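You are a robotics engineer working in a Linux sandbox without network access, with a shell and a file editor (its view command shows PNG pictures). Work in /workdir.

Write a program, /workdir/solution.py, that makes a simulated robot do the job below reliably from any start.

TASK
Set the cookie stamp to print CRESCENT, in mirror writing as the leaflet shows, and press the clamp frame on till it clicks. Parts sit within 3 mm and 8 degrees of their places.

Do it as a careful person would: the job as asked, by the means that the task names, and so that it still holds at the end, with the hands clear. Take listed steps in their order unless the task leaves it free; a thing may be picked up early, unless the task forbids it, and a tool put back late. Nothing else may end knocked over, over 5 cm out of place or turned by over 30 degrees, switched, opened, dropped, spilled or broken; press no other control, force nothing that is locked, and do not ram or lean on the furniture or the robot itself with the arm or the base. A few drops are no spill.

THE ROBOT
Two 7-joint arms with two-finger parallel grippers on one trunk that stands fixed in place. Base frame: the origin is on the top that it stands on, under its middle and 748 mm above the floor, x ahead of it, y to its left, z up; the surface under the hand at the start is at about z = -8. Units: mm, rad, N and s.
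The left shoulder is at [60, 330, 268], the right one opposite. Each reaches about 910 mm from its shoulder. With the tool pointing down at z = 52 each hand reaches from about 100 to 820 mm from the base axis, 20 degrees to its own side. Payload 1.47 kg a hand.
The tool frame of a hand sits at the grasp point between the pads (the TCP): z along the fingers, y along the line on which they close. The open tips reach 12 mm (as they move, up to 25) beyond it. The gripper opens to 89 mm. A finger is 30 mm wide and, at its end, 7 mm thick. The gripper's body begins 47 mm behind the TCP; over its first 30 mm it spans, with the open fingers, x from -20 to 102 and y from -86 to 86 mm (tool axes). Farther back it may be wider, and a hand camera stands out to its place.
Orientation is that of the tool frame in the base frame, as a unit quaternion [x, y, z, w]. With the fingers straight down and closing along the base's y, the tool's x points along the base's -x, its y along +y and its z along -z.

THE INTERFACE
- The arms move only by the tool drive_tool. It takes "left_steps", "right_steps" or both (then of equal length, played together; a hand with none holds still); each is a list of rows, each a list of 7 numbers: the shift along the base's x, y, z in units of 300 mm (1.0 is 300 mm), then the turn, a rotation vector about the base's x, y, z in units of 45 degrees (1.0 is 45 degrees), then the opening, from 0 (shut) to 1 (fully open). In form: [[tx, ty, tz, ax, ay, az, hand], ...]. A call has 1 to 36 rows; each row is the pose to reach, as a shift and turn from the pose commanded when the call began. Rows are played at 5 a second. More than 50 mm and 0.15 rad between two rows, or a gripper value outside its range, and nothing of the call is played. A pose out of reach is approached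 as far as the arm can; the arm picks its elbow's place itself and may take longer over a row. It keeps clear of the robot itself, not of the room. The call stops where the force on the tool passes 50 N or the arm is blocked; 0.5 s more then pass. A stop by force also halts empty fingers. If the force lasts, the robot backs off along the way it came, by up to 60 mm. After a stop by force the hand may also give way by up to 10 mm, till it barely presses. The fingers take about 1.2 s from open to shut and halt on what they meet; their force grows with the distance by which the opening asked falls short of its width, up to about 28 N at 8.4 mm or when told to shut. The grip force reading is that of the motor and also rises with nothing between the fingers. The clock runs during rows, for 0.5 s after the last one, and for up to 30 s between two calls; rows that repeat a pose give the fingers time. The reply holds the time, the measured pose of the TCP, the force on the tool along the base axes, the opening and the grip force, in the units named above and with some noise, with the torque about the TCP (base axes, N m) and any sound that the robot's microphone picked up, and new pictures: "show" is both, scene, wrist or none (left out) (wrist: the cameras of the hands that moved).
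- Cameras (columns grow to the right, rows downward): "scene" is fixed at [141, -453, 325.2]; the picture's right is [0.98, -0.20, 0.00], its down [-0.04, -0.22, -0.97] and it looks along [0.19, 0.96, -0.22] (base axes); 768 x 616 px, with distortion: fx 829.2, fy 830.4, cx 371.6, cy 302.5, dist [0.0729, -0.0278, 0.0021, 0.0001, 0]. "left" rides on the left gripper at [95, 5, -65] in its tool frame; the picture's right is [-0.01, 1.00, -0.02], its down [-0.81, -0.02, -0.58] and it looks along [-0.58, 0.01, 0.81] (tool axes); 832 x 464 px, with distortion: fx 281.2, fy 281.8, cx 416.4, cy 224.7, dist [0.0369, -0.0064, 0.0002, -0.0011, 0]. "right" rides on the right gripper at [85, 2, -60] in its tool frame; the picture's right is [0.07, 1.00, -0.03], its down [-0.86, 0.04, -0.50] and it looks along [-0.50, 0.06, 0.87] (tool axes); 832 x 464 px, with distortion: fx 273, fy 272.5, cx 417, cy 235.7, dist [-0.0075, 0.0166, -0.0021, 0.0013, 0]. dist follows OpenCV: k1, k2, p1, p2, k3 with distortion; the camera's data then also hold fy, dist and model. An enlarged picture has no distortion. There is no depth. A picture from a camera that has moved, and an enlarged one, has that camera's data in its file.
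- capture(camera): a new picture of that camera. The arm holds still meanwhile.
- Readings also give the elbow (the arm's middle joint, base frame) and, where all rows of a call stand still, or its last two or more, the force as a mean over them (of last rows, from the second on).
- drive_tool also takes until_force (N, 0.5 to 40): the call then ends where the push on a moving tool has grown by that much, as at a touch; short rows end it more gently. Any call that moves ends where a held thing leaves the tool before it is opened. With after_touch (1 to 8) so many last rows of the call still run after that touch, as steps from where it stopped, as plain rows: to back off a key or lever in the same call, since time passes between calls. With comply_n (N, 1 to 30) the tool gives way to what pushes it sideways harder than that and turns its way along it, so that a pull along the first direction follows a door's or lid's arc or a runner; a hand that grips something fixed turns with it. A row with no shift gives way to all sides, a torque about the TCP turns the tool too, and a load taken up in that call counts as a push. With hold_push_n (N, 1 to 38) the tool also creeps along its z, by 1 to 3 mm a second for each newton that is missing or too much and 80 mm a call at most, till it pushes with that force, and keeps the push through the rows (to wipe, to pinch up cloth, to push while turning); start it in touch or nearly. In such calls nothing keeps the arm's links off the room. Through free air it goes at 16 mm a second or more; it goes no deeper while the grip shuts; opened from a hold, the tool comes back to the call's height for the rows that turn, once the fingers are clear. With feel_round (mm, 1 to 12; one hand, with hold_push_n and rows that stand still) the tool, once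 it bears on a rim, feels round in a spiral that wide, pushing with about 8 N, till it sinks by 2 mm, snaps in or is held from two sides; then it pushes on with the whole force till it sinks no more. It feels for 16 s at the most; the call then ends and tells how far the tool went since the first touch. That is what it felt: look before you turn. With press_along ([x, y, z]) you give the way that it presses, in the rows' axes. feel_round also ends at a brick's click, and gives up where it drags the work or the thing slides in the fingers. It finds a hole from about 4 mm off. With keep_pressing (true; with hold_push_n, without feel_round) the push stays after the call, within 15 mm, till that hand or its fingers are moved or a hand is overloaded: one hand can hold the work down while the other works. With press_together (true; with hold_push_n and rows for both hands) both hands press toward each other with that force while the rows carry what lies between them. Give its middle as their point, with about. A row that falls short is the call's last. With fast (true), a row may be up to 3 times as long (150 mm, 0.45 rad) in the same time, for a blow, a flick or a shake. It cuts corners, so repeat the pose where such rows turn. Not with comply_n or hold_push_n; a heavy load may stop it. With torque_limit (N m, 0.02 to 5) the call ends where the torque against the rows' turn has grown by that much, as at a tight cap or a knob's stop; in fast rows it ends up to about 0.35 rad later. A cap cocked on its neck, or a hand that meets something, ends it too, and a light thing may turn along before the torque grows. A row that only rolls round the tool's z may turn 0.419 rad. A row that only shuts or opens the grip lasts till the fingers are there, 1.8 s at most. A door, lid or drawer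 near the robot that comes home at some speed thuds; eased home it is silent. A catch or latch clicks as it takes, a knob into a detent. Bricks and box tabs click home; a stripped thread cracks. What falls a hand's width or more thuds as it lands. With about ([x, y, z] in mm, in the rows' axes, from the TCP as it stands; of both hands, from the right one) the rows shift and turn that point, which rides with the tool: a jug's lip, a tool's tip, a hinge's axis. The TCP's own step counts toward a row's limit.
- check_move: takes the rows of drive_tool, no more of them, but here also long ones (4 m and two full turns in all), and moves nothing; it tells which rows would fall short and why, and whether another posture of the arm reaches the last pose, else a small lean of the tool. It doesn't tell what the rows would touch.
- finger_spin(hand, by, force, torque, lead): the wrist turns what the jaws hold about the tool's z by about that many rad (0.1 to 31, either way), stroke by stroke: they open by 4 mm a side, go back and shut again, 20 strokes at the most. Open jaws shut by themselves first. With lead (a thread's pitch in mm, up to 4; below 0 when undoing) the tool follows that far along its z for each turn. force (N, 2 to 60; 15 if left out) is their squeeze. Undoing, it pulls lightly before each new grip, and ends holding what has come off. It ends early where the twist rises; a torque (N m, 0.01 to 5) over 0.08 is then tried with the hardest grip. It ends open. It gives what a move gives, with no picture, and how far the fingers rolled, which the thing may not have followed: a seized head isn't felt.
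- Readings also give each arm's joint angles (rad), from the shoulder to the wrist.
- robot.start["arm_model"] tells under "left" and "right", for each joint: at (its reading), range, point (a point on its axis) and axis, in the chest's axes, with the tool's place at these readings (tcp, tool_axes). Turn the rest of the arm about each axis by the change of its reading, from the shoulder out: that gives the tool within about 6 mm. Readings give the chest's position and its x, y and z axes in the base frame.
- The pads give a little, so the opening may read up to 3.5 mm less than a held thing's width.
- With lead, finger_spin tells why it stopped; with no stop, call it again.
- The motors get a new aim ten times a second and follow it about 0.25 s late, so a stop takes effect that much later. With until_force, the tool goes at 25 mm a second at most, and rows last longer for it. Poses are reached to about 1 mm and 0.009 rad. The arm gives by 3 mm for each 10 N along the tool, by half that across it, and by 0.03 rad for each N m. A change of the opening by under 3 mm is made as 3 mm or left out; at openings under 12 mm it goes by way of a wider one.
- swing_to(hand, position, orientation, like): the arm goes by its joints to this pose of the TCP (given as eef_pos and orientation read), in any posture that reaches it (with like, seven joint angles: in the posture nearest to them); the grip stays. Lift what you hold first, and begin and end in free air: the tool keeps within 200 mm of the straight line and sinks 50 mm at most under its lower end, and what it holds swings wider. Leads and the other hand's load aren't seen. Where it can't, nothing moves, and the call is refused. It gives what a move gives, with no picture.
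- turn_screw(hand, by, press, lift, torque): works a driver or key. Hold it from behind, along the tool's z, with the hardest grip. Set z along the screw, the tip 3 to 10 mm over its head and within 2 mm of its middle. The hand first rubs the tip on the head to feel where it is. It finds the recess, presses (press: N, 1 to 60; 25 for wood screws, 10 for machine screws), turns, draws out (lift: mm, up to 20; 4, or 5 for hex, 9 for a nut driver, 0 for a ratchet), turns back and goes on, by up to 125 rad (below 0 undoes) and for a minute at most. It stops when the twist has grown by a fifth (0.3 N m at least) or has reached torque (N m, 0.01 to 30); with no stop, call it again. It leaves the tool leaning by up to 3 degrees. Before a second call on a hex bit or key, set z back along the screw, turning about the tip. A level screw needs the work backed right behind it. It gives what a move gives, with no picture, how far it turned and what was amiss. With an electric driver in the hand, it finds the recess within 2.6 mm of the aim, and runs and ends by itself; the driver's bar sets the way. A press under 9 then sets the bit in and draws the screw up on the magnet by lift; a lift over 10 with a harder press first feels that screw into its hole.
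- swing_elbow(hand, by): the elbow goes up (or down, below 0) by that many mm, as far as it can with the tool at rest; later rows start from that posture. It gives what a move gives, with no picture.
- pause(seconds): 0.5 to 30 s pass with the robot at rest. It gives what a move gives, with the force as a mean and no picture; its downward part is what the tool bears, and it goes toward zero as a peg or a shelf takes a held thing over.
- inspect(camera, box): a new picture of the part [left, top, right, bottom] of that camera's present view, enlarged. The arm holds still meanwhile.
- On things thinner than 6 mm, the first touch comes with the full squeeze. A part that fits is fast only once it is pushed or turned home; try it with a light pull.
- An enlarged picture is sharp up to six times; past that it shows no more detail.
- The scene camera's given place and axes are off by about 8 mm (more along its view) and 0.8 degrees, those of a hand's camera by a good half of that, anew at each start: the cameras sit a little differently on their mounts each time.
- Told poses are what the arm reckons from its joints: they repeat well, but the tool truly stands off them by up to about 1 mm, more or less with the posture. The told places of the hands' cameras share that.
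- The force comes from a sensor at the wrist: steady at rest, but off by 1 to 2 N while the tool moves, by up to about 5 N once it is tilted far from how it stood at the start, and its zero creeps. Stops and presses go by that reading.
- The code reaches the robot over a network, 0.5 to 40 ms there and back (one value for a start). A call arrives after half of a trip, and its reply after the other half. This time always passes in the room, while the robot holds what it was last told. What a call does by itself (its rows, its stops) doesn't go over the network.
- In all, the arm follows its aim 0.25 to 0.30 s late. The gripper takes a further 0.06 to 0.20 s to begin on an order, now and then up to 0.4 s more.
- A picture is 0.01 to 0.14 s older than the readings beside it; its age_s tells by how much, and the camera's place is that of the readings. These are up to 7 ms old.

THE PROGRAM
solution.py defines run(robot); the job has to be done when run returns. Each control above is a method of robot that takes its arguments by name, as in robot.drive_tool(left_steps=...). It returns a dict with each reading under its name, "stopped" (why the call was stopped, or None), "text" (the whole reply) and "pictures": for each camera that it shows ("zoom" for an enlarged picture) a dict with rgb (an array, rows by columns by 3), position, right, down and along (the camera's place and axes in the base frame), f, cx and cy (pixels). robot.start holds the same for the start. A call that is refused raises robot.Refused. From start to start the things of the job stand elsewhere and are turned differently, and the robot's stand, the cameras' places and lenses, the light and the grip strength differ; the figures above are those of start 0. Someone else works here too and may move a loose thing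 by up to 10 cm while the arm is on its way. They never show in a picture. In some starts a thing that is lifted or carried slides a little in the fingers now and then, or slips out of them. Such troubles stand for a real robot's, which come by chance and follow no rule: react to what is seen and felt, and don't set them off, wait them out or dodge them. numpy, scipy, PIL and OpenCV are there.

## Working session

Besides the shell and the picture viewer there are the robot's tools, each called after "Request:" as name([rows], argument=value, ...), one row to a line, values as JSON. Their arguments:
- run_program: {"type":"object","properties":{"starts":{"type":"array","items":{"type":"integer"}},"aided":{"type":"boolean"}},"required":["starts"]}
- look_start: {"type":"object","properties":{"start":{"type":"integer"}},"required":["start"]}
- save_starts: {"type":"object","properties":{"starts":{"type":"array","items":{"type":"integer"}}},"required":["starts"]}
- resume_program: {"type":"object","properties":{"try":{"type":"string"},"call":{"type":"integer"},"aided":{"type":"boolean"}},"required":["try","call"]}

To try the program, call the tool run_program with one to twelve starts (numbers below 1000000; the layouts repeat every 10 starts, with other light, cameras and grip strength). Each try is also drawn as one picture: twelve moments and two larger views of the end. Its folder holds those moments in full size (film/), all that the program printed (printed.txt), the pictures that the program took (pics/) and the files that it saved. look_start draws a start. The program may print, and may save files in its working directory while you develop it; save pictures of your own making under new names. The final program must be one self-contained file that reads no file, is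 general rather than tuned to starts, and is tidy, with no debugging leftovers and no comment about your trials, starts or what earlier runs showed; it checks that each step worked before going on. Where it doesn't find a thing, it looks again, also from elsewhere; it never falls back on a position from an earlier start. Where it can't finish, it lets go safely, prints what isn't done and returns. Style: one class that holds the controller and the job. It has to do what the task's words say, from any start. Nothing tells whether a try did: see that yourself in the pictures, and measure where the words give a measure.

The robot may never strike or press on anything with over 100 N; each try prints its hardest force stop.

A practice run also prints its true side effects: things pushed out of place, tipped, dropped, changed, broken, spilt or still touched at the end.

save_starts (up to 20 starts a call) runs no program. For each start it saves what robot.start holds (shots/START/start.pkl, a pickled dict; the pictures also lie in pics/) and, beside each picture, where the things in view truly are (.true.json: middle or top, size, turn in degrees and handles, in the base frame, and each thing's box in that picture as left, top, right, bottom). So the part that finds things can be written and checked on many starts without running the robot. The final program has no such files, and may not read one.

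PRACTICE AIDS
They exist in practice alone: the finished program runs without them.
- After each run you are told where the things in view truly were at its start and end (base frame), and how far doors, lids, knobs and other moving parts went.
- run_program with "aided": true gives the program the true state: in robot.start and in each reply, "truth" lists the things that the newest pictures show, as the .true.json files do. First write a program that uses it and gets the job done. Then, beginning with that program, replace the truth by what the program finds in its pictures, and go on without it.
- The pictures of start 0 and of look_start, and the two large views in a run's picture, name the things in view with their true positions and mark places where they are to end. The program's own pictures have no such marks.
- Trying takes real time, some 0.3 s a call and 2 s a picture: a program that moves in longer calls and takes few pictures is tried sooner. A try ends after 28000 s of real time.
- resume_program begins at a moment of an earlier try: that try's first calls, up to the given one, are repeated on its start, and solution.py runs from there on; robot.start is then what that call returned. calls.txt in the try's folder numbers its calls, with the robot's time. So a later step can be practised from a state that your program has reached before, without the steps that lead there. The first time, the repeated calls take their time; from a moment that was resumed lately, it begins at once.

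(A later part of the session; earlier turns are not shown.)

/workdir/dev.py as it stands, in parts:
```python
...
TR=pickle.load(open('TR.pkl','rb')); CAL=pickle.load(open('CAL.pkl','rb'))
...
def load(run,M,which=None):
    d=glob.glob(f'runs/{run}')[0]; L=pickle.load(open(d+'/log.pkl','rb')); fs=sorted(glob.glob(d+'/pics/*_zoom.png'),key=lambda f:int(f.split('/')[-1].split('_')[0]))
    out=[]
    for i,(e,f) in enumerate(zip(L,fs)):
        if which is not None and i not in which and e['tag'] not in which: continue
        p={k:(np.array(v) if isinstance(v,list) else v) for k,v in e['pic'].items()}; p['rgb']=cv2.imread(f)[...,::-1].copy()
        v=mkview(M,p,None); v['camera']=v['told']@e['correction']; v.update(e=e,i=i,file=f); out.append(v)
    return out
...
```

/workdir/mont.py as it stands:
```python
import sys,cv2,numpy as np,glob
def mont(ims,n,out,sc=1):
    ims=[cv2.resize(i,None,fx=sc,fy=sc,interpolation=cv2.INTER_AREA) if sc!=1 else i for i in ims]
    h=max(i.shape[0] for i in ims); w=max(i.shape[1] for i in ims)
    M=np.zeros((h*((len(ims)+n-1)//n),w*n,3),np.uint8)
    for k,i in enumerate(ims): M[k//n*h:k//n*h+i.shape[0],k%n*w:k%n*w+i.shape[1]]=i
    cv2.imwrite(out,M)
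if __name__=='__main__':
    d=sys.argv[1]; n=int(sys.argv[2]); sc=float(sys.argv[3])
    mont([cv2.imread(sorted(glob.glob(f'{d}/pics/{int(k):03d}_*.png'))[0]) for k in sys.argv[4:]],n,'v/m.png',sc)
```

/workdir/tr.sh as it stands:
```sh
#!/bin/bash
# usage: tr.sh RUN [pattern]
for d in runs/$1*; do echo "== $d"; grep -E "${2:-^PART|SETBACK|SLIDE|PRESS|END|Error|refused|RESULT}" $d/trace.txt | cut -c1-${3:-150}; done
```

Request:
run_program(starts=[100,101,102,103,104,105,106,107,108,109,112,113], aided=true)

```text
start 100: the program ran to its end; ended at 450 s after 345 calls; force stops 0; side effects: none; picture: runs/013_start100/film.png
truly, at the start (base frame, mm): letter c block middle [340.0, 426.0, 9.0], turned 95.0 degrees; letter r block middle [355.0, 375.0, 9.0], turned -104.0 degrees; letter e block middle [374.0, 115.0, 9.0], turned 75.0 degrees; letter s block middle [362.0, 198.0, 9.0], turned 137.0 degrees; letter c block middle [361.0, 157.0, 9.0], turned 3.0 degrees; letter e block middle [359.0, 314.0, 9.0], turned -111.0 degrees; letter n block middle [343.0, 466.0, 9.0], turned 48.0 degrees; letter t block middle [339.0, 523.0, 9.0], turned 29.0 degrees; clamp frame middle [226.0, 218.0, -2.0], turned -89.0 degrees; star die middle [343.0, -2.0, 6.0], turned -127.0 degrees; hand wheel middle [262.0, 21.0, 1.0], turned -46.0 degrees; leaflet middle [555.0, 264.0, 131.0], turned -83.0 degrees; crescent die middle [376.0, -130.0, 6.0], turned -69.0 degrees; nose collar middle [269.0, -78.0, 1.0], turned -81.0 degrees; stamp block middle [289.0, 355.0, 17.0], turned -87.0 degrees; letter l block middle [360.0, 255.0, 9.0], turned 93.0 degrees
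truly, at the end (base frame, mm): letter c block middle [289.0, 365.0, 43.0], turned -87.0 degrees; letter r block middle [292.0, 309.0, 43.0], turned -87.0 degrees; letter e block middle [291.0, 328.0, 43.0], turned -86.0 degrees; letter s block middle [290.0, 346.0, 43.0], turned -87.0 degrees; letter c block middle [293.0, 291.0, 43.0], turned -86.0 degrees; letter e block middle [288.0, 383.0, 43.0], turned -87.0 degrees; letter n block middle [287.0, 402.0, 43.0], turned 93.0 degrees; letter t block middle [286.0, 419.0, 43.0], turned -86.0 degrees; clamp frame middle [289.0, 355.0, 44.0], turned -87.0 degrees; stamp block middle [289.0, 355.0, 17.0], turned -87.0 degrees; letter a block middle [356.0, 343.0, 9.0], turned -84.0 degrees; letter tray middle [356.0, 321.0, -4.0], turned -87.0 degrees; letter l block middle [360.0, 255.0, 9.0], turned 93.0 degrees; leaflet middle [555.0, 264.0, 131.0], turned -83.0 degrees; press barrel middle [377.0, -292.0, 40.0], turned -113.0 degrees; ribbon die middle [428.0, -205.0, 6.0], turned -115.0 degrees
RESULT 9 setbacks 0 t 449.7

start 101: the program ran to its end; ended at 421 s after 324 calls; force stops 0; side effects: none; picture: runs/013_start101/film.png
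truly, at the start (base frame, mm): letter c block middle [437.0, 236.0, 7.0], turned 21.0 degrees; letter r block middle [433.0, 137.0, 7.0], turned 136.0 degrees; letter e block middle [438.0, 432.0, 7.0], turned -177.0 degrees; letter s block middle [426.0, 399.0, 7.0], turned -156.0 degrees; letter c block middle [407.0, 72.0, 7.0], turned 177.0 degrees; letter e block middle [417.0, 371.0, 7.0], turned 70.0 degrees; letter n block middle [436.0, 305.0, 7.0], turned -66.0 degrees; letter t block middle [415.0, 112.0, 7.0], turned 30.0 degrees; clamp frame middle [224.0, 122.0, -3.0], turned -68.0 degrees; stamp block middle [294.0, 351.0, 14.0], turned -90.0 degrees; star die middle [346.0, 5.0, 6.0], turned -105.0 degrees; letter l block middle [424.0, 191.0, 7.0], turned 90.0 degrees; hand wheel middle [246.0, -11.0, 1.0], turned -99.0 degrees; letter a block middle [425.0, 274.0, 7.0], turned -87.0 degrees; letter tray middle [425.0, 254.0, -4.0], turned -90.0 degrees; crescent die middle [334.0, -159.0, 6.0], turned -60.0 degrees
truly, at the end (base frame, mm): letter c block middle [295.0, 296.0, 37.0], turned -90.0 degrees; letter r block middle [295.0, 311.0, 37.0], turned -90.0 degrees; letter e block middle [295.0, 376.0, 37.0], turned -90.0 degrees; letter s block middle [295.0, 344.0, 37.0], turned 90.0 degrees; letter c block middle [295.0, 360.0, 37.0], turned -90.0 degrees; letter e block middle [295.0, 328.0, 37.0], turned -90.0 degrees; letter n block middle [295.0, 392.0, 37.0], turned -90.0 degrees; letter t block middle [295.0, 408.0, 37.0], turned -90.0 degrees; clamp frame middle [295.0, 352.0, 37.0], turned -90.0 degrees; stamp block middle [295.0, 352.0, 14.0], turned -90.0 degrees; letter a block middle [425.0, 274.0, 7.0], turned -87.0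 degrees; letter tray middle [425.0, 254.0, -4.0], turned -90.0 degrees; letter l block middle [424.0, 191.0, 7.0], turned 90.0 degrees; leaflet middle [600.0, 365.0, 119.0], turned -96.0 degrees; press barrel middle [270.0, -317.0, 41.0], turned -101.0 degrees; leaflet middle [585.0, -216.0, 119.0], turned -83.0 degrees
RESULT 9 setbacks 0 t 421.5

start 102: the program ran to its end; ended at 405 s after 302 calls; force stops 0; side effects: none; picture: runs/013_start102/film.png
truly, at the start (base frame, mm): letter c block middle [376.0, 424.0, 9.0], turned -154.0 degrees; letter r block middle [378.0, 196.0, 9.0], turned 86.0 degrees; letter e block middle [373.0, 473.0, 9.0], turned -24.0 degrees; letter s block middle [350.0, 127.0, 9.0], turned 5.0 degrees; letter c block middle [355.0, 401.0, 9.0], turned 95.0 degrees; letter e block middle [373.0, 523.0, 9.0], turned 117.0 degrees; letter n block middle [365.0, 311.0, 9.0], turned 146.0 degrees; letter t block middle [350.0, 160.0, 9.0], turned 37.0 degrees; clamp frame middle [175.0, 129.0, -1.0], turned -119.0 degrees; stamp block middle [273.0, 369.0, 16.0], turned -89.0 degrees; leaflet middle [549.0, 355.0, 137.0], turned -98.0 degrees; letter a block middle [362.0, 344.0, 9.0], turned -86.0 degrees; letter tray middle [362.0, 321.0, -2.0], turned -89.0 degrees; star die middle [366.0, 2.0, 6.0], turned -111.0 degrees; letter l block middle [363.0, 252.0, 9.0], turned 91.0 degrees; hand wheel middle [241.0, 31.0, 3.0], turned -31.0 degrees
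truly, at the end (base frame, mm): letter c block middle [274.0, 377.0, 39.0], turned -89.0 degrees; letter r block middle [275.0, 328.0, 39.0], turned -89.0 degrees; letter e block middle [274.0, 345.0, 39.0], turned -89.0 degrees; letter s block middle [274.0, 361.0, 39.0], turned -89.0 degrees; letter c block middle [275.0, 312.0, 39.0], turned -89.0 degrees; letter e block middle [273.0, 394.0, 39.0], turned -89.0 degrees; letter n block middle [273.0, 410.0, 39.0], turned -89.0 degrees; letter t block middle [273.0, 427.0, 39.0], turned -89.0 degrees; clamp frame middle [274.0, 369.0, 40.0], turned -89.0 degrees; stamp block middle [274.0, 369.0, 16.0], turned -89.0 degrees; letter a block middle [361.0, 344.0, 9.0], turned -86.0 degrees; letter tray middle [362.0, 321.0, -2.0], turned -89.0 degrees; letter l block middle [363.0, 252.0, 9.0], turned 91.0 degrees; leaflet middle [549.0, 355.0, 137.0], turned -98.0 degrees; press barrel middle [352.0, -276.0, 42.0], turned -74.0 degrees; leaflet middle [597.0, -196.0, 137.0], turned -89.0 degrees
RESULT 9 setbacks 0 t 405.1

start 103: the program ran to its end; ended at 433 s after 329 calls; force stops 0; side effects: none; picture: runs/013_start103/film.png
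truly, at the start (base frame, mm): letter c block middle [358.0, 462.0, 8.0], turned 79.0 degrees; letter r block middle [356.0, 547.0, 8.0], turned -73.0 degrees; letter e block middle [384.0, 330.0, 8.0], turned -1.0 degrees; letter s block middle [401.0, 227.0, 8.0], turned -119.0 degrees; letter c block middle [393.0, 413.0, 8.0], turned -92.0 degrees; letter e block middle [380.0, 500.0, 8.0], turned -109.0 degrees; letter n block middle [409.0, 161.0, 8.0], turned 117.0 degrees; letter t block middle [424.0, 202.0, 8.0], turned -129.0 degrees; clamp frame middle [245.0, 161.0, -3.0], turned -102.0 degrees; star die middle [362.0, -31.0, 5.0], turned -130.0 degrees; hand wheel middle [283.0, 23.0, 1.0], turned -91.0 degrees; crescent die middle [404.0, -118.0, 5.0], turned -28.0 degrees; nose collar middle [254.0, -102.0, 2.0], turned -112.0 degrees; ribbon die middle [351.0, -176.0, 5.0], turned -46.0 degrees; leaflet middle [638.0, -166.0, 134.0], turned -84.0 degrees; press barrel middle [391.0, -258.0, 47.0], turned -37.0 degrees
truly, at the end (base frame, mm): letter c block middle [266.0, 378.0, 41.0], turned -84.0 degrees; letter r block middle [272.0, 325.0, 41.0], turned -84.0 degrees; letter e block middle [270.0, 343.0, 41.0], turned -84.0 degrees; letter s block middle [268.0, 361.0, 41.0], turned 96.0 degrees; letter c block middle [274.0, 308.0, 41.0], turned -84.0 degrees; letter e block middle [264.0, 395.0, 41.0], turned -84.0 degrees; letter n block middle [263.0, 413.0, 41.0], turned -84.0 degrees; letter t block middle [261.0, 431.0, 41.0], turned -84.0 degrees; clamp frame middle [267.0, 369.0, 41.0], turned -84.0 degrees; stamp block middle [267.0, 369.0, 16.0], turned -84.0 degrees; letter a block middle [387.0, 378.0, 8.0], turned -77.0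 degrees; letter tray middle [391.0, 355.0, -5.0], turned -80.0 degrees; letter l block middle [402.0, 287.0, 8.0], turned 100.0 degrees; press barrel middle [391.0, -258.0, 47.0], turned -37.0 degrees; leaflet middle [581.0, 327.0, 134.0], turned -83.0 degrees; chilled dough log middle [297.0, -362.0, 27.0], turned -122.0 degrees
RESULT 9 setbacks 1 t 432.7

start 104: the program ran to its end; ended at 567 s after 439 calls; force stops 0; side effects: none; picture: runs/013_start104/film.png
truly, at the start (base frame, mm): letter c block middle [311.0, 353.0, 7.0], turned 157.0 degrees; letter r block middle [347.0, 203.0, 7.0], turned -60.0 degrees; letter e block middle [280.0, 482.0, 7.0], turned -92.0 degrees; letter s block middle [346.0, 264.0, 7.0], turned -79.0 degrees; letter c block middle [280.0, 547.0, 7.0], turned 12.0 degrees; letter e block middle [324.0, 224.0, 7.0], turned 120.0 degrees; letter n block middle [292.0, 437.0, 7.0], turned -91.0 degrees; letter t block middle [264.0, 582.0, 7.0], turned 146.0 degrees; clamp frame middle [144.0, 148.0, -4.0], turned -102.0 degrees; leaflet middle [473.0, 436.0, 122.0], turned -80.0 degrees; letter a block middle [306.0, 407.0, 7.0], turned -77.0 degrees; letter tray middle [310.0, 386.0, -5.0], turned -80.0 degrees; stamp block middle [225.0, 417.0, 13.0], turned -79.0 degrees; letter l block middle [321.0, 321.0, 7.0], turned 100.0 degrees; star die middle [365.0, 50.0, 5.0], turned -113.0 degrees; crescent die middle [334.0, -26.0, 5.0], turned -54.0 degrees
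truly, at the end (base frame, mm): letter c block middle [237.0, 362.0, 36.0], turned -79.0 degrees; letter r block middle [234.0, 378.0, 36.0], turned -80.0 degrees; letter e block middle [222.0, 440.0, 36.0], turned -79.0 degrees; letter s block middle [228.0, 409.0, 36.0], turned -79.0 degrees; letter c block middle [224.0, 425.0, 36.0], turned -79.0 degrees; letter e block middle [231.0, 393.0, 36.0], turned -80.0 degrees; letter n block middle [218.0, 456.0, 36.0], turned -79.0 degrees; letter t block middle [215.0, 472.0, 36.0], turned -79.0 degrees; clamp frame middle [226.0, 417.0, 36.0], turned -79.0 degrees; stamp block middle [226.0, 417.0, 13.0], turned -79.0 degrees; letter a block middle [307.0, 407.0, 7.0], turned -77.0 degrees; letter tray middle [310.0, 386.0, -5.0], turned -80.0 degrees; letter l block middle [321.0, 321.0, 7.0], turned 100.0 degrees; leaflet middle [473.0, 436.0, 122.0], turned -80.0 degrees; press barrel middle [416.0, -198.0, 42.0], turned -123.0 degrees; chilled dough log middle [297.0, -290.0, 25.0], turned -169.0 degrees
RESULT 9 setbacks 1 t 566.9

start 105: the program ran to its end; ended at 412 s after 322 calls; force stops 1, the hardest at 51 N; side effects: none; picture: runs/013_start105/film.png
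truly, at the start (base frame, mm): letter c block middle [362.0, 535.0, 7.0], turned -60.0 degrees; letter r block middle [386.0, 102.0, 7.0], turned -61.0 degrees; letter e block middle [380.0, 141.0, 7.0], turned -72.0 degrees; letter s block middle [375.0, 381.0, 7.0], turned 150.0 degrees; letter c block middle [382.0, 290.0, 7.0], turned 41.0 degrees; letter e block middle [366.0, 486.0, 7.0], turned 176.0 degrees; letter n block middle [374.0, 184.0, 7.0], turned 113.0 degrees; letter t block middle [372.0, 434.0, 7.0], turned -157.0 degrees; clamp frame middle [234.0, 114.0, -3.0], turned -70.0 degrees; leaflet middle [558.0, 389.0, 122.0], turned -89.0 degrees; star die middle [316.0, -2.0, 4.0], turned -71.0 degrees; letter a block middle [377.0, 326.0, 7.0], turned -83.0 degrees; leaflet middle [587.0, -167.0, 122.0], turned -80.0 degrees; letter l block middle [383.0, 231.0, 7.0], turned 94.0 degrees; crescent die middle [337.0, -104.0, 4.0], turned -96.0 degrees; letter tray middle [379.0, 302.0, -5.0], turned -86.0 degrees
truly, at the end (base frame, mm): letter c block middle [247.0, 367.0, 40.0], turned -86.0 degrees; letter r block middle [251.0, 314.0, 40.0], turned -86.0 degrees; letter e block middle [250.0, 332.0, 40.0], turned -86.0 degrees; letter s block middle [248.0, 350.0, 40.0], turned 94.0 degrees; letter c block middle [251.0, 298.0, 40.0], turned -86.0 degrees; letter e block middle [246.0, 385.0, 40.0], turned -86.0 degrees; letter n block middle [244.0, 402.0, 40.0], turned 94.0 degrees; letter t block middle [243.0, 419.0, 40.0], turned -86.0 degrees; clamp frame middle [247.0, 358.0, 40.0], turned -86.0 degrees; stamp block middle [247.0, 358.0, 15.0], turned -86.0 degrees; letter a block middle [377.0, 326.0, 7.0], turned -83.0 degrees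; letter tray middle [379.0, 302.0, -5.0], turned -86.0 degrees; letter l block middle [383.0, 231.0, 7.0], turned 94.0 degrees; leaflet middle [587.0, -167.0, 122.0], turned -80.0 degrees; press barrel middle [359.0, -323.0, 41.0], turned -124.0 degrees; ribbon die middle [395.0, -190.0, 4.0], turned -68.0 degrees
RESULT 9 setbacks 1 t 412.0

start 106: the program ran to its end; ended at 464 s after 346 calls; force stops 0; side effects: none; picture: runs/013_start106/film.png
truly, at the start (base frame, mm): letter c block middle [327.0, 397.0, 9.0], turned -74.0 degrees; letter r block middle [353.0, 175.0, 9.0], turned -36.0 degrees; letter e block middle [343.0, 231.0, 9.0], turned -131.0 degrees; letter s block middle [343.0, 450.0, 9.0], turned 82.0 degrees; letter c block middle [351.0, 126.0, 9.0], turned 6.0 degrees; letter e block middle [338.0, 514.0, 9.0], turned 146.0 degrees; letter n block middle [344.0, 305.0, 9.0], turned 55.0 degrees; letter t block middle [320.0, 478.0, 9.0], turned -22.0 degrees; clamp frame middle [214.0, 169.0, -2.0], turned -72.0 degrees; star die middle [332.0, 5.0, 6.0], turned -49.0 degrees; leaflet middle [541.0, 253.0, 124.0], turned -76.0 degrees; leaflet middle [593.0, -213.0, 124.0], turned -74.0 degrees; crescent die middle [365.0, -126.0, 6.0], turned -104.0 degrees; letter a block middle [341.0, 360.0, 9.0], turned -82.0 degrees; stamp block middle [265.0, 357.0, 15.0], turned -86.0 degrees; hand wheel middle [270.0, 38.0, 2.0], turned -102.0 degrees
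truly, at the end (base frame, mm): letter c block middle [270.0, 301.0, 38.0], turned -86.0 degrees; letter r block middle [269.0, 317.0, 38.0], turned -86.0 degrees; letter e block middle [267.0, 334.0, 38.0], turned -86.0 degrees; letter s block middle [266.0, 349.0, 38.0], turned -86.0 degrees; letter c block middle [265.0, 365.0, 38.0], turned -86.0 degrees; letter e block middle [264.0, 381.0, 38.0], turned -86.0 degrees; letter n block middle [263.0, 397.0, 38.0], turned 94.0 degrees; letter t block middle [261.0, 414.0, 38.0], turned -86.0 degrees; clamp frame middle [266.0, 357.0, 38.0], turned -86.0 degrees; stamp block middle [266.0, 357.0, 15.0], turned -86.0 degrees; letter a block middle [341.0, 360.0, 9.0], turned -82.0 degrees; letter tray middle [343.0, 338.0, -3.0], turned -85.0 degrees; letter l block middle [349.0, 274.0, 9.0], turned 95.0 degrees; leaflet middle [541.0, 253.0, 124.0], turned -76.0 degrees; leaflet middle [593.0, -213.0, 124.0], turned -74.0 degrees; hand wheel middle [270.0, 38.0, 2.0], turned -102.0 degrees
RESULT 9 setbacks 0 t 463.5

start 107: the program ran to its end; ended at 525 s after 378 calls; force stops 0; side effects: none; picture: runs/013_start107/film.png
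truly, at the start (base frame, mm): letter c block middle [309.0, 273.0, 10.0], turned 39.0 degrees; letter r block middle [259.0, 33.0, 10.0], turned 72.0 degrees; letter e block middle [266.0, -17.0, 10.0], turned -11.0 degrees; letter s block middle [296.0, 177.0, 10.0], turned 134.0 degrees; letter c block middle [338.0, 343.0, 10.0], turned 147.0 degrees; letter e block middle [319.0, 312.0, 10.0], turned -14.0 degrees; letter n block middle [330.0, 395.0, 10.0], turned 148.0 degrees; letter t block middle [284.0, 96.0, 10.0], turned -154.0 degrees; clamp frame middle [148.0, 44.0, -1.0], turned -74.0 degrees; leaflet middle [502.0, 161.0, 123.0], turned -114.0 degrees; stamp block middle [222.0, 231.0, 18.0], turned -100.0 degrees; letter a block middle [300.0, 212.0, 10.0], turned -98.0 degrees; letter tray middle [296.0, 191.0, -3.0], turned -101.0 degrees; letter l block middle [284.0, 128.0, 10.0], turned 79.0 degrees; star die middle [210.0, -147.0, 7.0], turned -121.0 degrees; hand wheel middle [108.0, -107.0, 3.0], turned -100.0 degrees
truly, at the end (base frame, mm): letter c block middle [211.0, 168.0, 44.0], turned -100.0 degrees; letter r block middle [214.0, 185.0, 44.0], turned -100.0 degrees; letter e block middle [217.0, 204.0, 44.0], turned -100.0 degrees; letter s block middle [221.0, 222.0, 44.0], turned -100.0 degrees; letter c block middle [224.0, 239.0, 44.0], turned -99.0 degrees; letter e block middle [227.0, 258.0, 44.0], turned -100.0 degrees; letter n block middle [230.0, 276.0, 44.0], turned 80.0 degrees; letter t block middle [233.0, 294.0, 44.0], turned -100.0 degrees; clamp frame middle [148.0, 44.0, -1.0], turned -74.0 degrees; letter l block middle [284.0, 128.0, 10.0], turned 79.0 degrees; letter a block middle [300.0, 212.0,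 10.0], turned -98.0 degrees; letter tray middle [296.0, 191.0, -3.0], turned -101.0 degrees; stamp block middle [222.0, 231.0, 18.0], turned -100.0 degrees; leaflet middle [502.0, 161.0, 123.0], turned -114.0 degrees; leaflet middle [404.0, -382.0, 123.0], turned -115.0 degrees; star die middle [210.0, -147.0, 7.0], turned -121.0 degrees
RESULT 8 setbacks 6 t 525.3

start 108: the program ran to its end; ended at 443 s after 347 calls; force stops 0; side effects: none; picture: runs/013_start108/film.png
truly, at the start (base frame, mm): letter c block middle [371.0, 535.0, 8.0], turned 45.0 degrees; letter r block middle [391.0, 428.0, 8.0], turned 11.0 degrees; letter e block middle [378.0, 194.0, 8.0], turned 168.0 degrees; letter s block middle [372.0, 460.0, 8.0], turned 166.0 degrees; letter c block middle [382.0, 360.0, 8.0], turned -114.0 degrees; letter e block middle [372.0, 144.0, 8.0], turned -77.0 degrees; letter n block middle [366.0, 84.0, 8.0], turned 103.0 degrees; letter t block middle [379.0, 289.0, 8.0], turned -82.0 degrees; clamp frame middle [251.0, 127.0, -3.0], turned -122.0 degrees; leaflet middle [549.0, 254.0, 132.0], turned -93.0 degrees; letter a block middle [381.0, 329.0, 8.0], turned -88.0 degrees; stamp block middle [278.0, 339.0, 14.0], turned -90.0 degrees; letter tray middle [381.0, 304.0, -4.0], turned -91.0 degrees; letter l block middle [380.0, 231.0, 8.0], turned 89.0 degrees; star die middle [352.0, -62.0, 5.0], turned -134.0 degrees; crescent die middle [338.0, -144.0, 5.0], turned -101.0 degrees
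truly, at the end (base frame, mm): letter c block middle [279.0, 348.0, 38.0], turned -90.0 degrees; letter r block middle [279.0, 299.0, 38.0], turned -90.0 degrees; letter e block middle [278.0, 364.0, 38.0], turned -90.0 degrees; letter s block middle [279.0, 332.0, 38.0], turned -90.0 degrees; letter c block middle [279.0, 283.0, 38.0], turned -90.0 degrees; letter e block middle [279.0, 315.0, 38.0], turned -90.0 degrees; letter n block middle [279.0, 381.0, 38.0], turned 90.0 degrees; letter t block middle [279.0, 397.0, 38.0], turned -90.0 degrees; clamp frame middle [278.0, 340.0, 38.0], turned -90.0 degrees; stamp block middle [278.0, 340.0, 14.0], turned -90.0 degrees; letter a block middle [381.0, 329.0, 8.0], turned -88.0 degrees; letter tray middle [381.0, 304.0, -4.0], turned -91.0 degrees; letter l block middle [380.0, 231.0, 8.0], turned 89.0 degrees; leaflet middle [551.0, -282.0, 132.0], turned -99.0 degrees; leaflet middle [549.0, 254.0, 132.0], turned -93.0 degrees; ribbon die middle [373.0, -265.0, 5.0], turned -61.0 degrees
RESULT 9 setbacks 1 t 443.1

start 109: the program ran to its end; ended at 424 s after 328 calls; force stops 0; side effects: none; picture: runs/013_start109/film.png
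truly, at the start (base frame, mm): letter c block middle [302.0, 511.0, 6.0], turned 71.0 degrees; letter r block middle [317.0, 455.0, 6.0], turned -79.0 degrees; letter e block middle [277.0, 542.0, 6.0], turned -49.0 degrees; letter s block middle [328.0, 279.0, 6.0], turned -28.0 degrees; letter c block middle [326.0, 244.0, 6.0], turned 42.0 degrees; letter e block middle [334.0, 364.0, 6.0], turned -78.0 degrees; letter n block middle [367.0, 176.0, 6.0], turned 17.0 degrees; letter t block middle [288.0, 585.0, 6.0], turned 159.0 degrees; clamp frame middle [242.0, 201.0, -4.0], turned -106.0 degrees; leaflet middle [594.0, -64.0, 113.0], turned -61.0 degrees; leaflet middle [503.0, 448.0, 113.0], turned -79.0 degrees; crescent die middle [349.0, -33.0, 5.0], turned -50.0 degrees; star die middle [342.0, 83.0, 5.0], turned -84.0 degrees; ribbon die middle [405.0, -133.0, 5.0], turned -54.0 degrees; hand wheel middle [266.0, 82.0, 1.0], turned -36.0 degrees; letter a block middle [310.0, 411.0, 6.0], turned -76.0 degrees
truly, at the end (base frame, mm): letter c block middle [188.0, 426.0, 35.0], turned -78.0 degrees; letter r block middle [198.0, 380.0, 35.0], turned -78.0 degrees; letter e block middle [184.0, 441.0, 35.0], turned -78.0 degrees; letter s block middle [191.0, 410.0, 35.0], turned -78.0 degrees; letter c block middle [201.0, 364.0, 35.0], turned -78.0 degrees; letter e block middle [195.0, 395.0, 35.0], turned -77.0 degrees; letter n block middle [181.0, 457.0, 35.0], turned 102.0 degrees; letter t block middle [178.0, 472.0, 35.0], turned -78.0 degrees; clamp frame middle [190.0, 418.0, 36.0], turned -78.0 degrees; stamp block middle [190.0, 418.0, 12.0], turned -78.0 degrees; letter a block middle [310.0, 411.0, 6.0], turned -76.0 degrees;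 letter tray middle [314.0, 388.0, -5.0], turned -79.0 degrees; letter l block middle [327.0, 320.0, 6.0], turned 101.0 degrees; leaflet middle [503.0, 448.0, 113.0], turned -79.0 degrees; press barrel middle [355.0, -211.0, 44.0], turned -78.0 degrees; leaflet middle [594.0, -64.0, 113.0], turned -61.0 degrees
RESULT 9 setbacks 0 t 424.1

start 112: the program ran to its end; ended at 387 s after 305 calls; force stops 0; side effects: none; picture: runs/013_start112/film.png
truly, at the start (base frame, mm): letter c block middle [376.0, 424.0, 9.0], turned -154.0 degrees; letter r block middle [378.0, 196.0, 9.0], turned 86.0 degrees; letter e block middle [373.0, 473.0, 9.0], turned -24.0 degrees; letter s block middle [350.0, 127.0, 9.0], turned 5.0 degrees; letter c block middle [355.0, 401.0, 9.0], turned 95.0 degrees; letter e block middle [373.0, 523.0, 9.0], turned 117.0 degrees; letter n block middle [365.0, 311.0, 9.0], turned 146.0 degrees; letter t block middle [350.0, 160.0, 9.0], turned 37.0 degrees; clamp frame middle [175.0, 129.0, -1.0], turned -119.0 degrees; leaflet middle [549.0, 355.0, 137.0], turned -98.0 degrees; star die middle [366.0, 2.0, 6.0], turned -111.0 degrees; letter a block middle [362.0, 344.0, 9.0], turned -86.0 degrees; stamp block middle [273.0, 369.0, 16.0], turned -89.0 degrees; hand wheel middle [241.0, 31.0, 3.0], turned -31.0 degrees; letter tray middle [362.0, 321.0, -2.0], turned -89.0 degrees; crescent die middle [371.0, -118.0, 6.0], turned -100.0 degrees
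truly, at the end (base frame, mm): letter c block middle [273.0, 377.0, 39.0], turned -89.0 degrees; letter r block middle [274.0, 328.0, 39.0], turned -89.0 degrees; letter e block middle [274.0, 345.0, 39.0], turned -90.0 degrees; letter s block middle [274.0, 361.0, 39.0], turned -89.0 degrees; letter c block middle [275.0, 311.0, 39.0], turned -89.0 degrees; letter e block middle [273.0, 393.0, 39.0], turned -89.0 degrees; letter n block middle [273.0, 410.0, 39.0], turned -89.0 degrees; letter t block middle [273.0, 427.0, 39.0], turned -89.0 degrees; clamp frame middle [274.0, 369.0, 40.0], turned -89.0 degrees; stamp block middle [274.0, 369.0, 16.0], turned -89.0 degrees; letter a block middle [361.0, 344.0, 9.0], turned -86.0 degrees; letter tray middle [362.0, 321.0, -2.0], turned -89.0 degrees; letter l block middle [363.0, 252.0, 9.0], turned 91.0 degrees; leaflet middle [549.0, 355.0, 137.0], turned -98.0 degrees; press barrel middle [352.0, -276.0, 42.0], turned -74.0 degrees; leaflet middle [597.0, -196.0, 137.0], turned -89.0 degrees
RESULT 9 setbacks 0 t 387.0

start 113: the program ran to its end; ended at 422 s after 323 calls; force stops 0; side effects: none; picture: runs/013_start113/film.png
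truly, at the start (base frame, mm): letter c block middle [358.0, 462.0, 8.0], turned 79.0 degrees; letter r block middle [356.0, 547.0, 8.0], turned -73.0 degrees; letter e block middle [384.0, 330.0, 8.0], turned -1.0 degrees; letter s block middle [401.0, 227.0, 8.0], turned -119.0 degrees; letter c block middle [393.0, 413.0, 8.0], turned -92.0 degrees; letter e block middle [380.0, 500.0, 8.0], turned -109.0 degrees; letter n block middle [409.0, 161.0, 8.0], turned 117.0 degrees; letter t block middle [424.0, 202.0, 8.0], turned -129.0 degrees; clamp frame middle [245.0, 161.0, -3.0], turned -102.0 degrees; star die middle [362.0, -31.0, 5.0], turned -130.0 degrees; hand wheel middle [283.0, 23.0, 1.0], turned -91.0 degrees; crescent die middle [404.0, -118.0, 5.0], turned -28.0 degrees; letter a block middle [387.0, 378.0, 8.0], turned -77.0 degrees; stamp block middle [267.0, 369.0, 16.0], turned -84.0 degrees; letter l block middle [402.0, 287.0, 8.0], turned 100.0 degrees; nose collar middle [254.0, -102.0, 2.0], turned -112.0 degrees
truly, at the end (base frame, mm): letter c block middle [267.0, 377.0, 41.0], turned -84.0 degrees; letter r block middle [272.0, 324.0, 41.0], turned -84.0 degrees; letter e block middle [270.0, 342.0, 41.0], turned -84.0 degrees; letter s block middle [268.0, 359.0, 41.0], turned -84.0 degrees; letter c block middle [274.0, 306.0, 41.0], turned -84.0 degrees; letter e block middle [265.0, 395.0, 41.0], turned -84.0 degrees; letter n block middle [263.0, 412.0, 41.0], turned 96.0 degrees; letter t block middle [261.0, 430.0, 41.0], turned -85.0 degrees; clamp frame middle [268.0, 368.0, 41.0], turned -84.0 degrees; stamp block middle [268.0, 368.0, 16.0], turned -84.0 degrees; letter a block middle [387.0, 378.0, 8.0], turned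 -77.0 degrees; letter tray middle [390.0, 355.0, -5.0], turned -80.0 degrees; letter l block middle [402.0, 287.0, 8.0], turned 100.0 degrees; press barrel middle [391.0, -258.0, 47.0], turned -37.0 degrees; leaflet middle [581.0, 327.0, 134.0], turned -83.0 degrees; ribbon die middle [351.0, -176.0, 5.0], turned -46.0 degrees
RESULT 9 setbacks 0 t 421.9
```

```bash
cd /workdir; ./tr.sh 013 "SETBACK|SLIDE|END|Error|RESULT" 130
```

```text
== runs/013_start100
  END True [ 0.64  0.46 -0.39 -0.19 -5.46 -1.91] 0.7
RESULT 9 setbacks 0 t 449.7
== runs/013_start101
  END True [ 0.45  0.09 -1.1  -9.74  0.1  -0.16] 0.63
RESULT 9 setbacks 0 t 421.5
== runs/013_start102
  END True [ 0.42  0.47 -0.66  5.16 -0.55  7.1 ] 0.77
RESULT 9 setbacks 0 t 405.1
== runs/013_start103
SETBACK S it is no longer where it was seen
  END True [ 0.73  0.14  0.52 17.27 -1.85  0.03] 0.68
RESULT 9 setbacks 1 t 432.7
== runs/013_start104
SETBACK frame the fingers didn't get it square
  END True [ 0.5  -0.16 -0.59 -6.59 -4.12 -1.92] 0.56
RESULT 9 setbacks 1 t 566.9
== runs/013_start105
SETBACK E stopped (left hand): the force on the tool passed its limit at 51 N (the readings are from after the stop); the commande
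  END True [  0.36  -0.18  -1.17 -12.3    3.21   0.04] 0.58
RESULT 9 setbacks 1 t 412.0
== runs/013_start106
  END True [ 0.08  0.21 -0.91 -8.6  -3.9   3.08] 0.85
RESULT 9 setbacks 0 t 463.5
== runs/013_start107
  SLIDE 1.8 1.0 -0.31
  SLIDE 2.2 0.93 0.19
  SLIDE 2.0 1.0 -0.09
SETBACK frame it wasn't found
RESULT 8 setbacks 6 t 525.3
== runs/013_start108
SETBACK R the fingers didn't get it square
  SLIDE 2.0 0.74 -0.24
  END True [  0.75   0.44  -0.76 -11.56  -0.58  -4.22] 0.8
RESULT 9 setbacks 1 t 443.1
== runs/013_start109
  END True [ 0.81 -0.07 -0.15 -0.03 -4.73  0.72] 0.7
RESULT 9 setbacks 0 t 424.1
== runs/013_start112
  END True [  0.25  -0.35  -1.43 -12.38   1.04   0.61] 0.58
RESULT 9 setbacks 0 t 387.0
== runs/013_start113
  SLIDE 2.2 0.98 0.55
  SLIDE 5.2 0.46 0.26
  END True [ 0.26 -0.31 -0.87 -5.96 -4.71  4.46] 0.65
RESULT 9 setbacks 0 t 421.9
```

```bash
cd /workdir && for s in 105 104 108 103; do echo == $s; grep -B13 -A9 "SETBACK" runs/013_start$s/trace.txt | cut -c1-190; done; echo; grep -E "^cal|before|close|slide|SLIDE|LOWER|FEEL" runs/013_start107/trace.txt | head -24; tail -42 runs/013_start107/trace.txt | grep -v swing | cut -c1-150 | head -24
```

```text
== 105
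    231.3 drive [245.2 374.  101.2] err [-0.6  0.5  0. ] F [-0.4, 0.2, 0.3] w 14.5  
    233.5 drive [245.8 373.5  72.4] err [-0.  -0.   0.1] F [-0.3, 0.0, 0.2] w 14.5  
    236.6 drive [245.8 373.8  62.4] err [-0.   0.3  2.1] F [-0.3, 0.0, 0.6] w 14.5 stopped in row 12 (left hand): the force on the tool changed by as much as was asked 
  LOWER [-0.03  0.29 -0.37 -0.12  2.83  2.11]
    237.8 drive [245.8 373.8  62.4] err [0. 0. 0.] F [-0.2, 0.0, 0.4] w 23.2  
    239.0 drive [245.9 373.3 101.4] err [ 0.1 -0.5  0.4] F [-0.3, -0.1, 0.2] w 23.2  
    pic 38 set_letter
  check [('C', array([ 0.35,  0.43, -0.07]))]
PART E [365.02 485.87  -5.43] to [373.74 370.55  -5.43] cost 2.7 grasp [-0.   -0.   35.58] 3.14 23.4 [ 0.19 -0.26 -0.69  2.66 -0.26  0.7  -0.37]
    244.9 drive [245.8 373.3 101.2] err [ 0.  -0.5  0.2] F [-0.4, -0.1, 0.1] w 23.2  
    247.1 swing [ 1.46  0.19 -1.62  1.97 -1.87 -0.57 -1.3 ] off 0.01 [614.3 208.6 348.5] err [-0.2 -0.   0.6] F [-0.8, -1.0, -0.8] w 23.2  
    248.7 swing [ 1.16 -0.03 -1.17  1.65 -1.23 -0.26 -0.51] off 0.07 [678.1 218.3 649.7] err [-0.7 -0.5  0.8] F [-0.1, -0.8, -0.4] w 23.2  
    249.9 swing [ 0.72 -0.18 -0.87  1.94 -0.71  0.18 -0.25] off 0.36 [687.4 284.3 620.5] err [  11.8 -146.6  110.3] F [-1.5, -2.4, -1.4] w 23.5 stopped (left hand): the force on the tool pas
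SETBACK E stopped (left hand): the force on the tool passed its limit at 51 N (the readings are from after the stop); the commanded pose is now the measured one
    pic 39 work
    252.1 drive [687.1 284.8 620.3] err [-0.3  0.5 -0.2] F [-2.4, -2.5, -1.7] w 23.5  {'stops so far': '1, the hardest at 51 N'}
PART E [365.02 485.87  -5.43] to [373.74 370.55  -5.43] cost 3.0 grasp [-0.   -0.   35.58] 3.14 23.4 [ 0.2  -0.27 -0.7   2.66 -0.26  0.7  -0.36]
    256.0 drive [687.1 284.8 620.3] err [-0.3  0.5 -0.2] F [-2.4, -2.7, -1.8] w 23.5  {'stops so far': '1, the hardest at 51 N'}
    257.1 swing [ 0.77 -0.19 -0.88  1.97 -0.86  0.11 -0.35] off 0.05 [675.6 395.6 508.9] err [-0.5 -0.5 -0.4] F [-2.0, -2.7, -1.4] w 23.2  {'stops so far': '1, the hardest at 51 N'}
    258.9 swing [ 0.58 -0.24 -0.82  2.19 -0.66  0.29 -0.33] off 0.02 [620.2 473.8 373.4] err [ 0.4 -0.5  0.6] F [-0.4, -0.4, -1.2] w 23.2  {'stops so far': '1, the hardest at 51 N'}
    259.9 swing [ 0.39 -0.26 -0.76  2.42 -0.46  0.49 -0.34] off 0.01 [513.4 508.  224.4] err [-0.3 -0.6 -0.4] F [-0.5, -0.2, -0.6] w 23.2  {'stops so far': '1, the hardest at 51 N'}
    260.9 swing [ 0.19 -0.26 -0.69  2.66 -0.26  0.7  -0.36] off 0.01 [364.2 484.6 100.6] err [-0.8 -1.3 -0.4] F [-0.2, -0.5, -0.1] w 23.2  {'stops so far': '1, the hardest at 51 N'}
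    pic 40 take
== 104
    450.6 swing [ 1.54 -0.49 -0.23  2.64  2.86 -0.89 -0.19] off 0.02 [160.  158.7 174.2] err [0.2 0.3 0.2] F [0.4, -0.1, 0.1] w 47.2  
    452.4 swing [ 1.66 -0.45 -0.47  2.55  2.9  -0.85  0.83] off 0.04 [173.1 130.  177.8] err [-0.   0.3 -0.1] F [0.4, 0.4, -0.1] w 47.2  
    454.4 swing [ 1.83 -0.36 -0.65  2.56  2.9  -0.78  1.85] off 0.01 [166.6 125.9 145. ] err [ 0.1  0.1 -0.5] F [0.7, 0.4, 0.1] w 47.2  
    456.2 swing [ 2.05 -0.25 -0.78  2.66  2.86 -0.68  2.86] off 0.10 [144.1 148.9  95.8] err [-0.3 -0.  -0.1] F [0.8, -0.1, 0.1] w 47.2  
    pic 76 take
    sees [('frame', 144.0, 148.0)] [1.0, 1.0]
  seen [-0.58 -1.21 -0.67 -0.   -0.   -0.  ] 0.85
    459.5 drive [144.  147.7  38.7] err [ 0.2 -0.1  0.1] F [0.4, 0.2, 0.0] w 47.2  
    461.4 drive [144.1 149.6  24.2] err [0.3 1.8 7.6] F [0.6, 0.2, 0.2] w 47.2  {'left hand out of reach, approached as far as the arm can': 'row 7 (row 7: joint 1, 7 at its end (1 is at the
    pic 77 take
  before [143.84 147.72  -9.68]
  close  [143.84 147.61  -9.44] 0.41
    464.0 drive [144.1 149.5  24.1] err [0.3 1.7 7.5] F [0.4, 0.3, -0.1] w 0.0  
SETBACK frame the fingers didn't get it square
    pic 78 work
    466.2 drive [144.1 149.4  24.1] err [0.3 1.6 7.5] F [0.5, 0.3, 0.0] w 0.0  
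    467.5 drive [144.1 149.4  24.1] err [0.3 1.6 7.5] F [0.5, 0.3, 0.0] w 46.5  
    469.3 drive [144.1 148.8 103.3] err [0.3 1.  7.4] F [0.6, 0.1, -0.2] w 46.5  
    471.7 swing [ 1.72 -0.43 -0.73  2.67  2.76 -0.74  1.6 ] off 0.05 [201.  175.6 122. ] err [0.1 0.  0.6] F [0.3, 0.1, -0.3] w 46.5  
    473.9 swing [ 1.26 -0.52 -0.59  2.7   2.76 -0.74  0.21] off 0.01 [246.4 227.2 137.6] err [-0.  -0.1  0. ] F [0.6, 0.3, 0.0] w 46.5  
    476.2 swing [ 0.81 -0.6  -0.44  2.75  2.75 -0.74 -1.18] off 0.03 [266.  297.3 146.9] err [ 0.1  0.3 -0.1] F [0.3, -0.1, -0.1] w 46.5  
    478.4 swing [ 0.37 -0.68 -0.29  2.82  2.73 -0.73 -2.56] off 0.07 [255.6 371.2 149.7] err [ 0.3 -0.5 -0.3] F [0.7, 0.1, 0.2] w 46.5  
    pic 79 seek
== 108
    80.7 swing [ 1.56  0.4  -1.71  2.49 -2.61 -0.78 -1.69] off 0.01 [311.3 315.4  98.9] err [-0.1 -0.1  0.1] F [0.0, 0.1, -0.2] w 17.7  
    81.9 swing [ 1.22  0.4  -1.48  2.39 -2.63 -0.79 -1.32] off 0.03 [339.3 349.4  98.5] err [ 0.3 -0.2  0.1] F [-0.1, 0.1, -0.5] w 17.7  
    83.1 swing [ 0.89  0.39 -1.26  2.28 -2.65 -0.81 -0.96] off 0.02 [363.5 386.8  97.5] err [0.6 0.6 0.1] F [-0.1, 0.3, 0.0] w 17.7  
    84.2 swing [ 0.55  0.39 -1.03  2.17 -2.67 -0.82 -0.6 ] off 0.01 [383.4 426.   98. ] err [-0.1 -0.2  0.1] F [0.4, 0.1, -0.1] w 17.7  
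    pic 16 take
    sees [('S', 372.0, 461.0), ('R', 391.0, 429.0)] []
  seen [-0.1   1.52 -0.01  0.   -0.    0.01] 0.96
    87.0 drive [383.3 427.9  51.7] err [-0.1  0.3 -0.5] F [0.1, 0.2, -0.3] w 17.7  
    89.2 drive [383.2 427.8  30. ] err [-0.2  0.2 -0.2] F [-0.2, 0.4, -0.2] w 17.7  
    pic 17 take
  before [390.65 429.04  -4.6 ]
  close  [390.92 429.13  -4.99] 0.64
    91.4 drive [383.4 427.9  30.2] err [ 0.   0.3 -0. ] F [-0.2, 0.5, -0.1] w 0.0  
SETBACK R the fingers didn't get it square
    pic 18 work
    93.7 drive [383.4 427.9  30.2] err [ 0.   0.3 -0. ] F [-0.1, 0.2, -0.3] w 0.0  
    95.0 drive [383.4 427.9  30.2] err [ 0.   0.3 -0. ] F [-0.1, 0.5, -0.1] w 16.8  
    96.6 drive [383.4 427.6  98. ] err [ 0.  -0.   0.1] F [0.1, -0.1, -0.4] w 16.8  
    98.4 swing [ 0.24  0.14 -0.65  2.33 -2.69 -0.81  0.25] off 0.02 [352.3 358.  109.6] err [-0.1 -0.7 -0.2] F [0.2, 0.1, 0.1] w 16.8  
    100.0 swing [-0.06 -0.1  -0.26  2.47 -2.68 -0.79  1.07] off 0.02 [331.7 309.3 144.7] err [-0.2 -0.2  0.2] F [0.0, 0.0, 0.0] w 16.8  
    101.7 swing [-0.34 -0.34  0.13  2.59 -2.67 -0.75  1.89] off 0.03 [314.4 284.9 164.2] err [-0.3 -0.   0.5] F [-0.3, 0.1, -0.1] w 16.8  
    103.4 swing [-0.61 -0.57  0.54  2.7  -2.65 -0.7   2.7 ] off 0.05 [298.4 290.  151. ] err [-0.2  0.2 -0.7] F [-0.2, 0.3, -0.2] w 16.8  
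    pic 19 seek
== 103
  LOWER [-0.03 -0.12 -0.81 -1.35 -1.49 -0.79]
    178.7 drive [269.  350.5  64.8] err [ 0.1 -0.2 -0.2] F [-0.2, 0.5, 0.4] w 23.6  
    179.8 drive [269.2 351.  101.7] err [0.3 0.3 0.2] F [-0.2, 0.6, 0.2] w 23.6  
    pic 28 set_letter
  check [('E', array([ 0.43,  0.67, -0.01]))]
PART S [400.82 228.37  -5.6 ] to [268.02 360.51  27.2 ] cost 1.9 grasp [-6.47 -0.   35.71] 3.14 18.6 [ 1.06  0.42 -0.94  2.09 -2.69 -0.84  0.9 ]
    182.8 drive [269.2 351.1 101.4] err [ 0.3  0.4 -0.1] F [-0.3, 0.7, 0.2] w 18.4  
    184.6 swing [ 1.45  0.52 -1.74  2.53 -2.51 -0.85 -1.62] off 0.01 [298.7 340.7  98. ] err [0.5 0.2 0.2] F [-0.4, 0.7, 0.2] w 18.4  
    186.3 swing [ 1.32  0.48 -1.47  2.38 -2.57 -0.85 -0.78] off 0.01 [331.7 315.8  94.4] err [0.4 0.5 0.3] F [-0.4, 0.4, 0.4] w 18.4  
    188.0 swing [ 1.19  0.45 -1.21  2.24 -2.63 -0.85  0.06] off 0.00 [365.1 275.6  93.4] err [-0.3  0.  -0.3] F [-0.5, 0.7, 0.1] w 18.4  
    189.7 swing [ 1.06  0.42 -0.94  2.09 -2.69 -0.84  0.9 ] off 0.01 [397.8 222.6 101.7] err [ 0.2 -0.2  0.2] F [-0.3, 0.7, 0.3] w 18.4  
    pic 29 take
    sees [('S', 407.0, 258.0), ('T', 424.0, 203.0)] []
SETBACK S it is no longer where it was seen
    pic 30 work
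    193.2 drive [397.6 222.8 101.7] err [0.  0.  0.2] F [-0.4, 0.8, 0.4] w 18.4  
PART S [406.74 258.3   -5.6 ] to [268.02 360.51  27.2 ] cost 1.6 grasp [-6.47 -0.   35.71] 3.14 23.6 [ 1.    0.42 -0.97  2.1  -2.67 -0.85  0.8 ]
    194.5 drive [397.6 222.8 101.6] err [0.  0.  0.1] F [-0.4, 0.7, 0.3] w 23.6  
    195.5 swing [ 1.    0.42 -0.97  2.1  -2.67 -0.85  0.8 ] off 0.02 [403.2 252.5 101.3] err [-0.3 -0.2 -0.2] F [-0.2, 0.6, 0.3] w 23.6  
    pic 31 take
    sees [('S', 407.0, 258.0), ('T', 424.0, 203.0), ('L', 403.0, 288.0)] []
  seen [-0.11 -0.22 -0.01  0.   -0.    0.02] 0.94
    198.5 drive [403.3 251.9  52.1] err [-0.1 -0.5  0. ] F [-0.6, 0.6, 0.5] w 23.6  

cal [-6.48 -4.37  6.16] [-0.63 -2.91 16.76] stamp [221.   230.94  37.02] -99.9 1.053 0.31
  before [308.31 272.22  -3.95]
  close  [308.38 272.33  -4.17] 0.87
  SLIDE 1.8 1.0 -0.31
  LOWER [-0.08  0.46  0.24  1.62  1.28  1.34]
  before [257.79  32.88  -3.95]
  close  [257.9   33.34  -4.74] 0.91
  slide -0.4 0.96 0.91
  LOWER [-0.03  0.18 -0.85 -2.98 -2.58  0.31]
  before [264.67 -16.95  -3.96]
  close  [264.97 -16.97  -4.37] 0.94
  slide 0.6 0.5 0.39
  LOWER [ 0.12  0.06  5.34 -2.78  0.25 -0.06]
  FEEL [  0.46   1.27   0.04 -16.33  -8.51   5.58]
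  before [294.98 176.35  -3.95]
  close  [294.81 176.65  -4.53] 0.85
  slide -0.8 0.99 0.95
  LOWER [-0.02  0.03 -0.72  1.28 -1.52 -1.75]
  before [337.79 342.79  -3.94]
  close  [337.53 342.9   -4.46] 0.88
  slide -0.2 0.98 0.97
  LOWER [ 0.22 -0.35 -0.62 -1.28  1.53  1.32]
  before [290.64 169.66  -3.95]
  close  [290.64 169.55  -4.13] 0.83
    pic 62 seek
    sees [('A', 300.0, 211.0), ('L', 283.0, 127.0)] [0.59]
    pic 63 seek
    sees [('A', 300.0, 211.0)] []
    pic 64 seek
    sees [('L', 283.0, 127.0)] []
    pic 65 seek
    sees [('A', 300.0, 211.0), ('L', 283.0, 127.0)] []
    pic 66 seek
    sees [('L', 284.0, 127.0), ('A', 300.0, 211.0)] []
    pic 67 seek
    sees [('A', 300.0, 211.0), ('L', 283.0, 127.0)] []
    pic 68 seek
    sees [] []
    pic 69 seek
    sees [('L', 283.0, 127.0)] []
    pic 70 seek
    sees [('L', 283.0, 127.0), ('A', 300.0, 211.0)] []
    pic 71 seek
    sees [] []
    pic 72 seek
    sees [('L', 283.0, 127.0), ('A', 300.0, 211.0)] []
    pic 73 seek
    sees [('A', 300.0, 211.0)] []
```

```bash
cd /workdir && grep -h "out of reach" runs/01[23]*/trace.txt | cut -c1-500; grep -B4 -A9 "SLIDE" runs/013_start1{13,08}/trace.txt | grep -E "SLIDE|LOWER|FEEL|pic .* bring|check" | cut -c14-130; grep -B1 SLIDE runs/013_start107/trace.txt | grep pic; grep -A12 "pic 19 seek" runs/013_start108/trace.txt | grep sees | tail -2; grep "seek" runs/013_start107/trace.txt | tr -d '\n a-z' | head -c 200; python3 - <<'E'
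from dev import *
import solution as M
g=lambda v:(255*(v['rgb'][...,::-1]/255.)**.7).astype(np.uint8)
ims=[g(v) for r,w in (('013_start105',[39]),('013_start108',[16,17,18]),('013_start107',[1,58,62,66,70])) for v in load(r,M,w)]
mont(ims,3,'v/m.png',.62)
print([ (t['centre'],t['size'],t['yaw']) for s in range(10) for t in TR[s] if t['name']=='leaflet' and t['centre'][1]>0])
E
```

```text
    461.4 drive [144.1 149.6  24.2] err [0.3 1.8 7.6] F [0.6, 0.2, 0.2] w 47.2  {'left hand out of reach, approached as far as the arm can': 'row 7 (row 7: joint 1, 7 at its end (1 is at the shoulder); short by 5.0 mm and 0.0 rad)'}
t113/trace.txt-    pic 41 bring
t113/trace.txt:  SLIDE 2.2 0.98 0.55
t113/trace.txt-  LOWER [ 0.62 -0.33 -1.39  2.97 -2.67 -3.39]
t113/trace.txt-    pic 59 bring
t113/trace.txt:  SLIDE 5.2 0.46 0.26
t113/trace.txt-  LOWER [-0.08 -0.26  1.02 -0.7  -1.42  5.7 ]
t108/trace.txt-    pic 43 bring
t108/trace.txt:  SLIDE 2.0 0.74 -0.24
t108/trace.txt-  LOWER [ 0.11  0.02 -0.75 -1.17 -0.14 -2.67]
    pic 12 bring
    pic 40 bring
    pic 56 bring
    sees [('N', 366.0, 85.0), ('E', 378.0, 195.0), ('L', 381.0, 232.0), ('E', 373.0, 145.0)] []
    sees [('T', 379.0, 290.0), ('A', 382.0, 329.0), ('R', 385.0, 374.0), ('E', 378.0, 195.0), ('L', 381.0, 232.0), ('E', 373.0, 145.0)] []
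678962636465666768697071727374757677[([555.0, 264.0, 131.0], [442.0, 203.0, 279.0], -83.0), ([600.0, 365.0, 119.0], [404.0, 185.0, 255.0], -96.0), ([549.0, 355.0, 137.0], [454.0, 208.0, 287.0], -98.0), ([581.0, 327.0, 134.0], [452.0, 207.0, 286.0], -83.0), ([473.0, 436.0, 122.0], [416.0, 191.0, 263.0], -80.0), ([558.0, 389.0, 122.0], [416.0, 191.0, 263.0], -89.0), ([541.0, 253.0, 124.0], [417.0, 191.0, 263.0], -76.0), ([502.0, 161.0, 123.0], [413.0, 189.0, 261.0], -114.0), ([549.0, 255.0, 132.0], [444.0, 204.0, 280.0], -93.0), ([503.0, 448.0, 113.0], [389.0, 178.0, 245.0], -79.0)]
```

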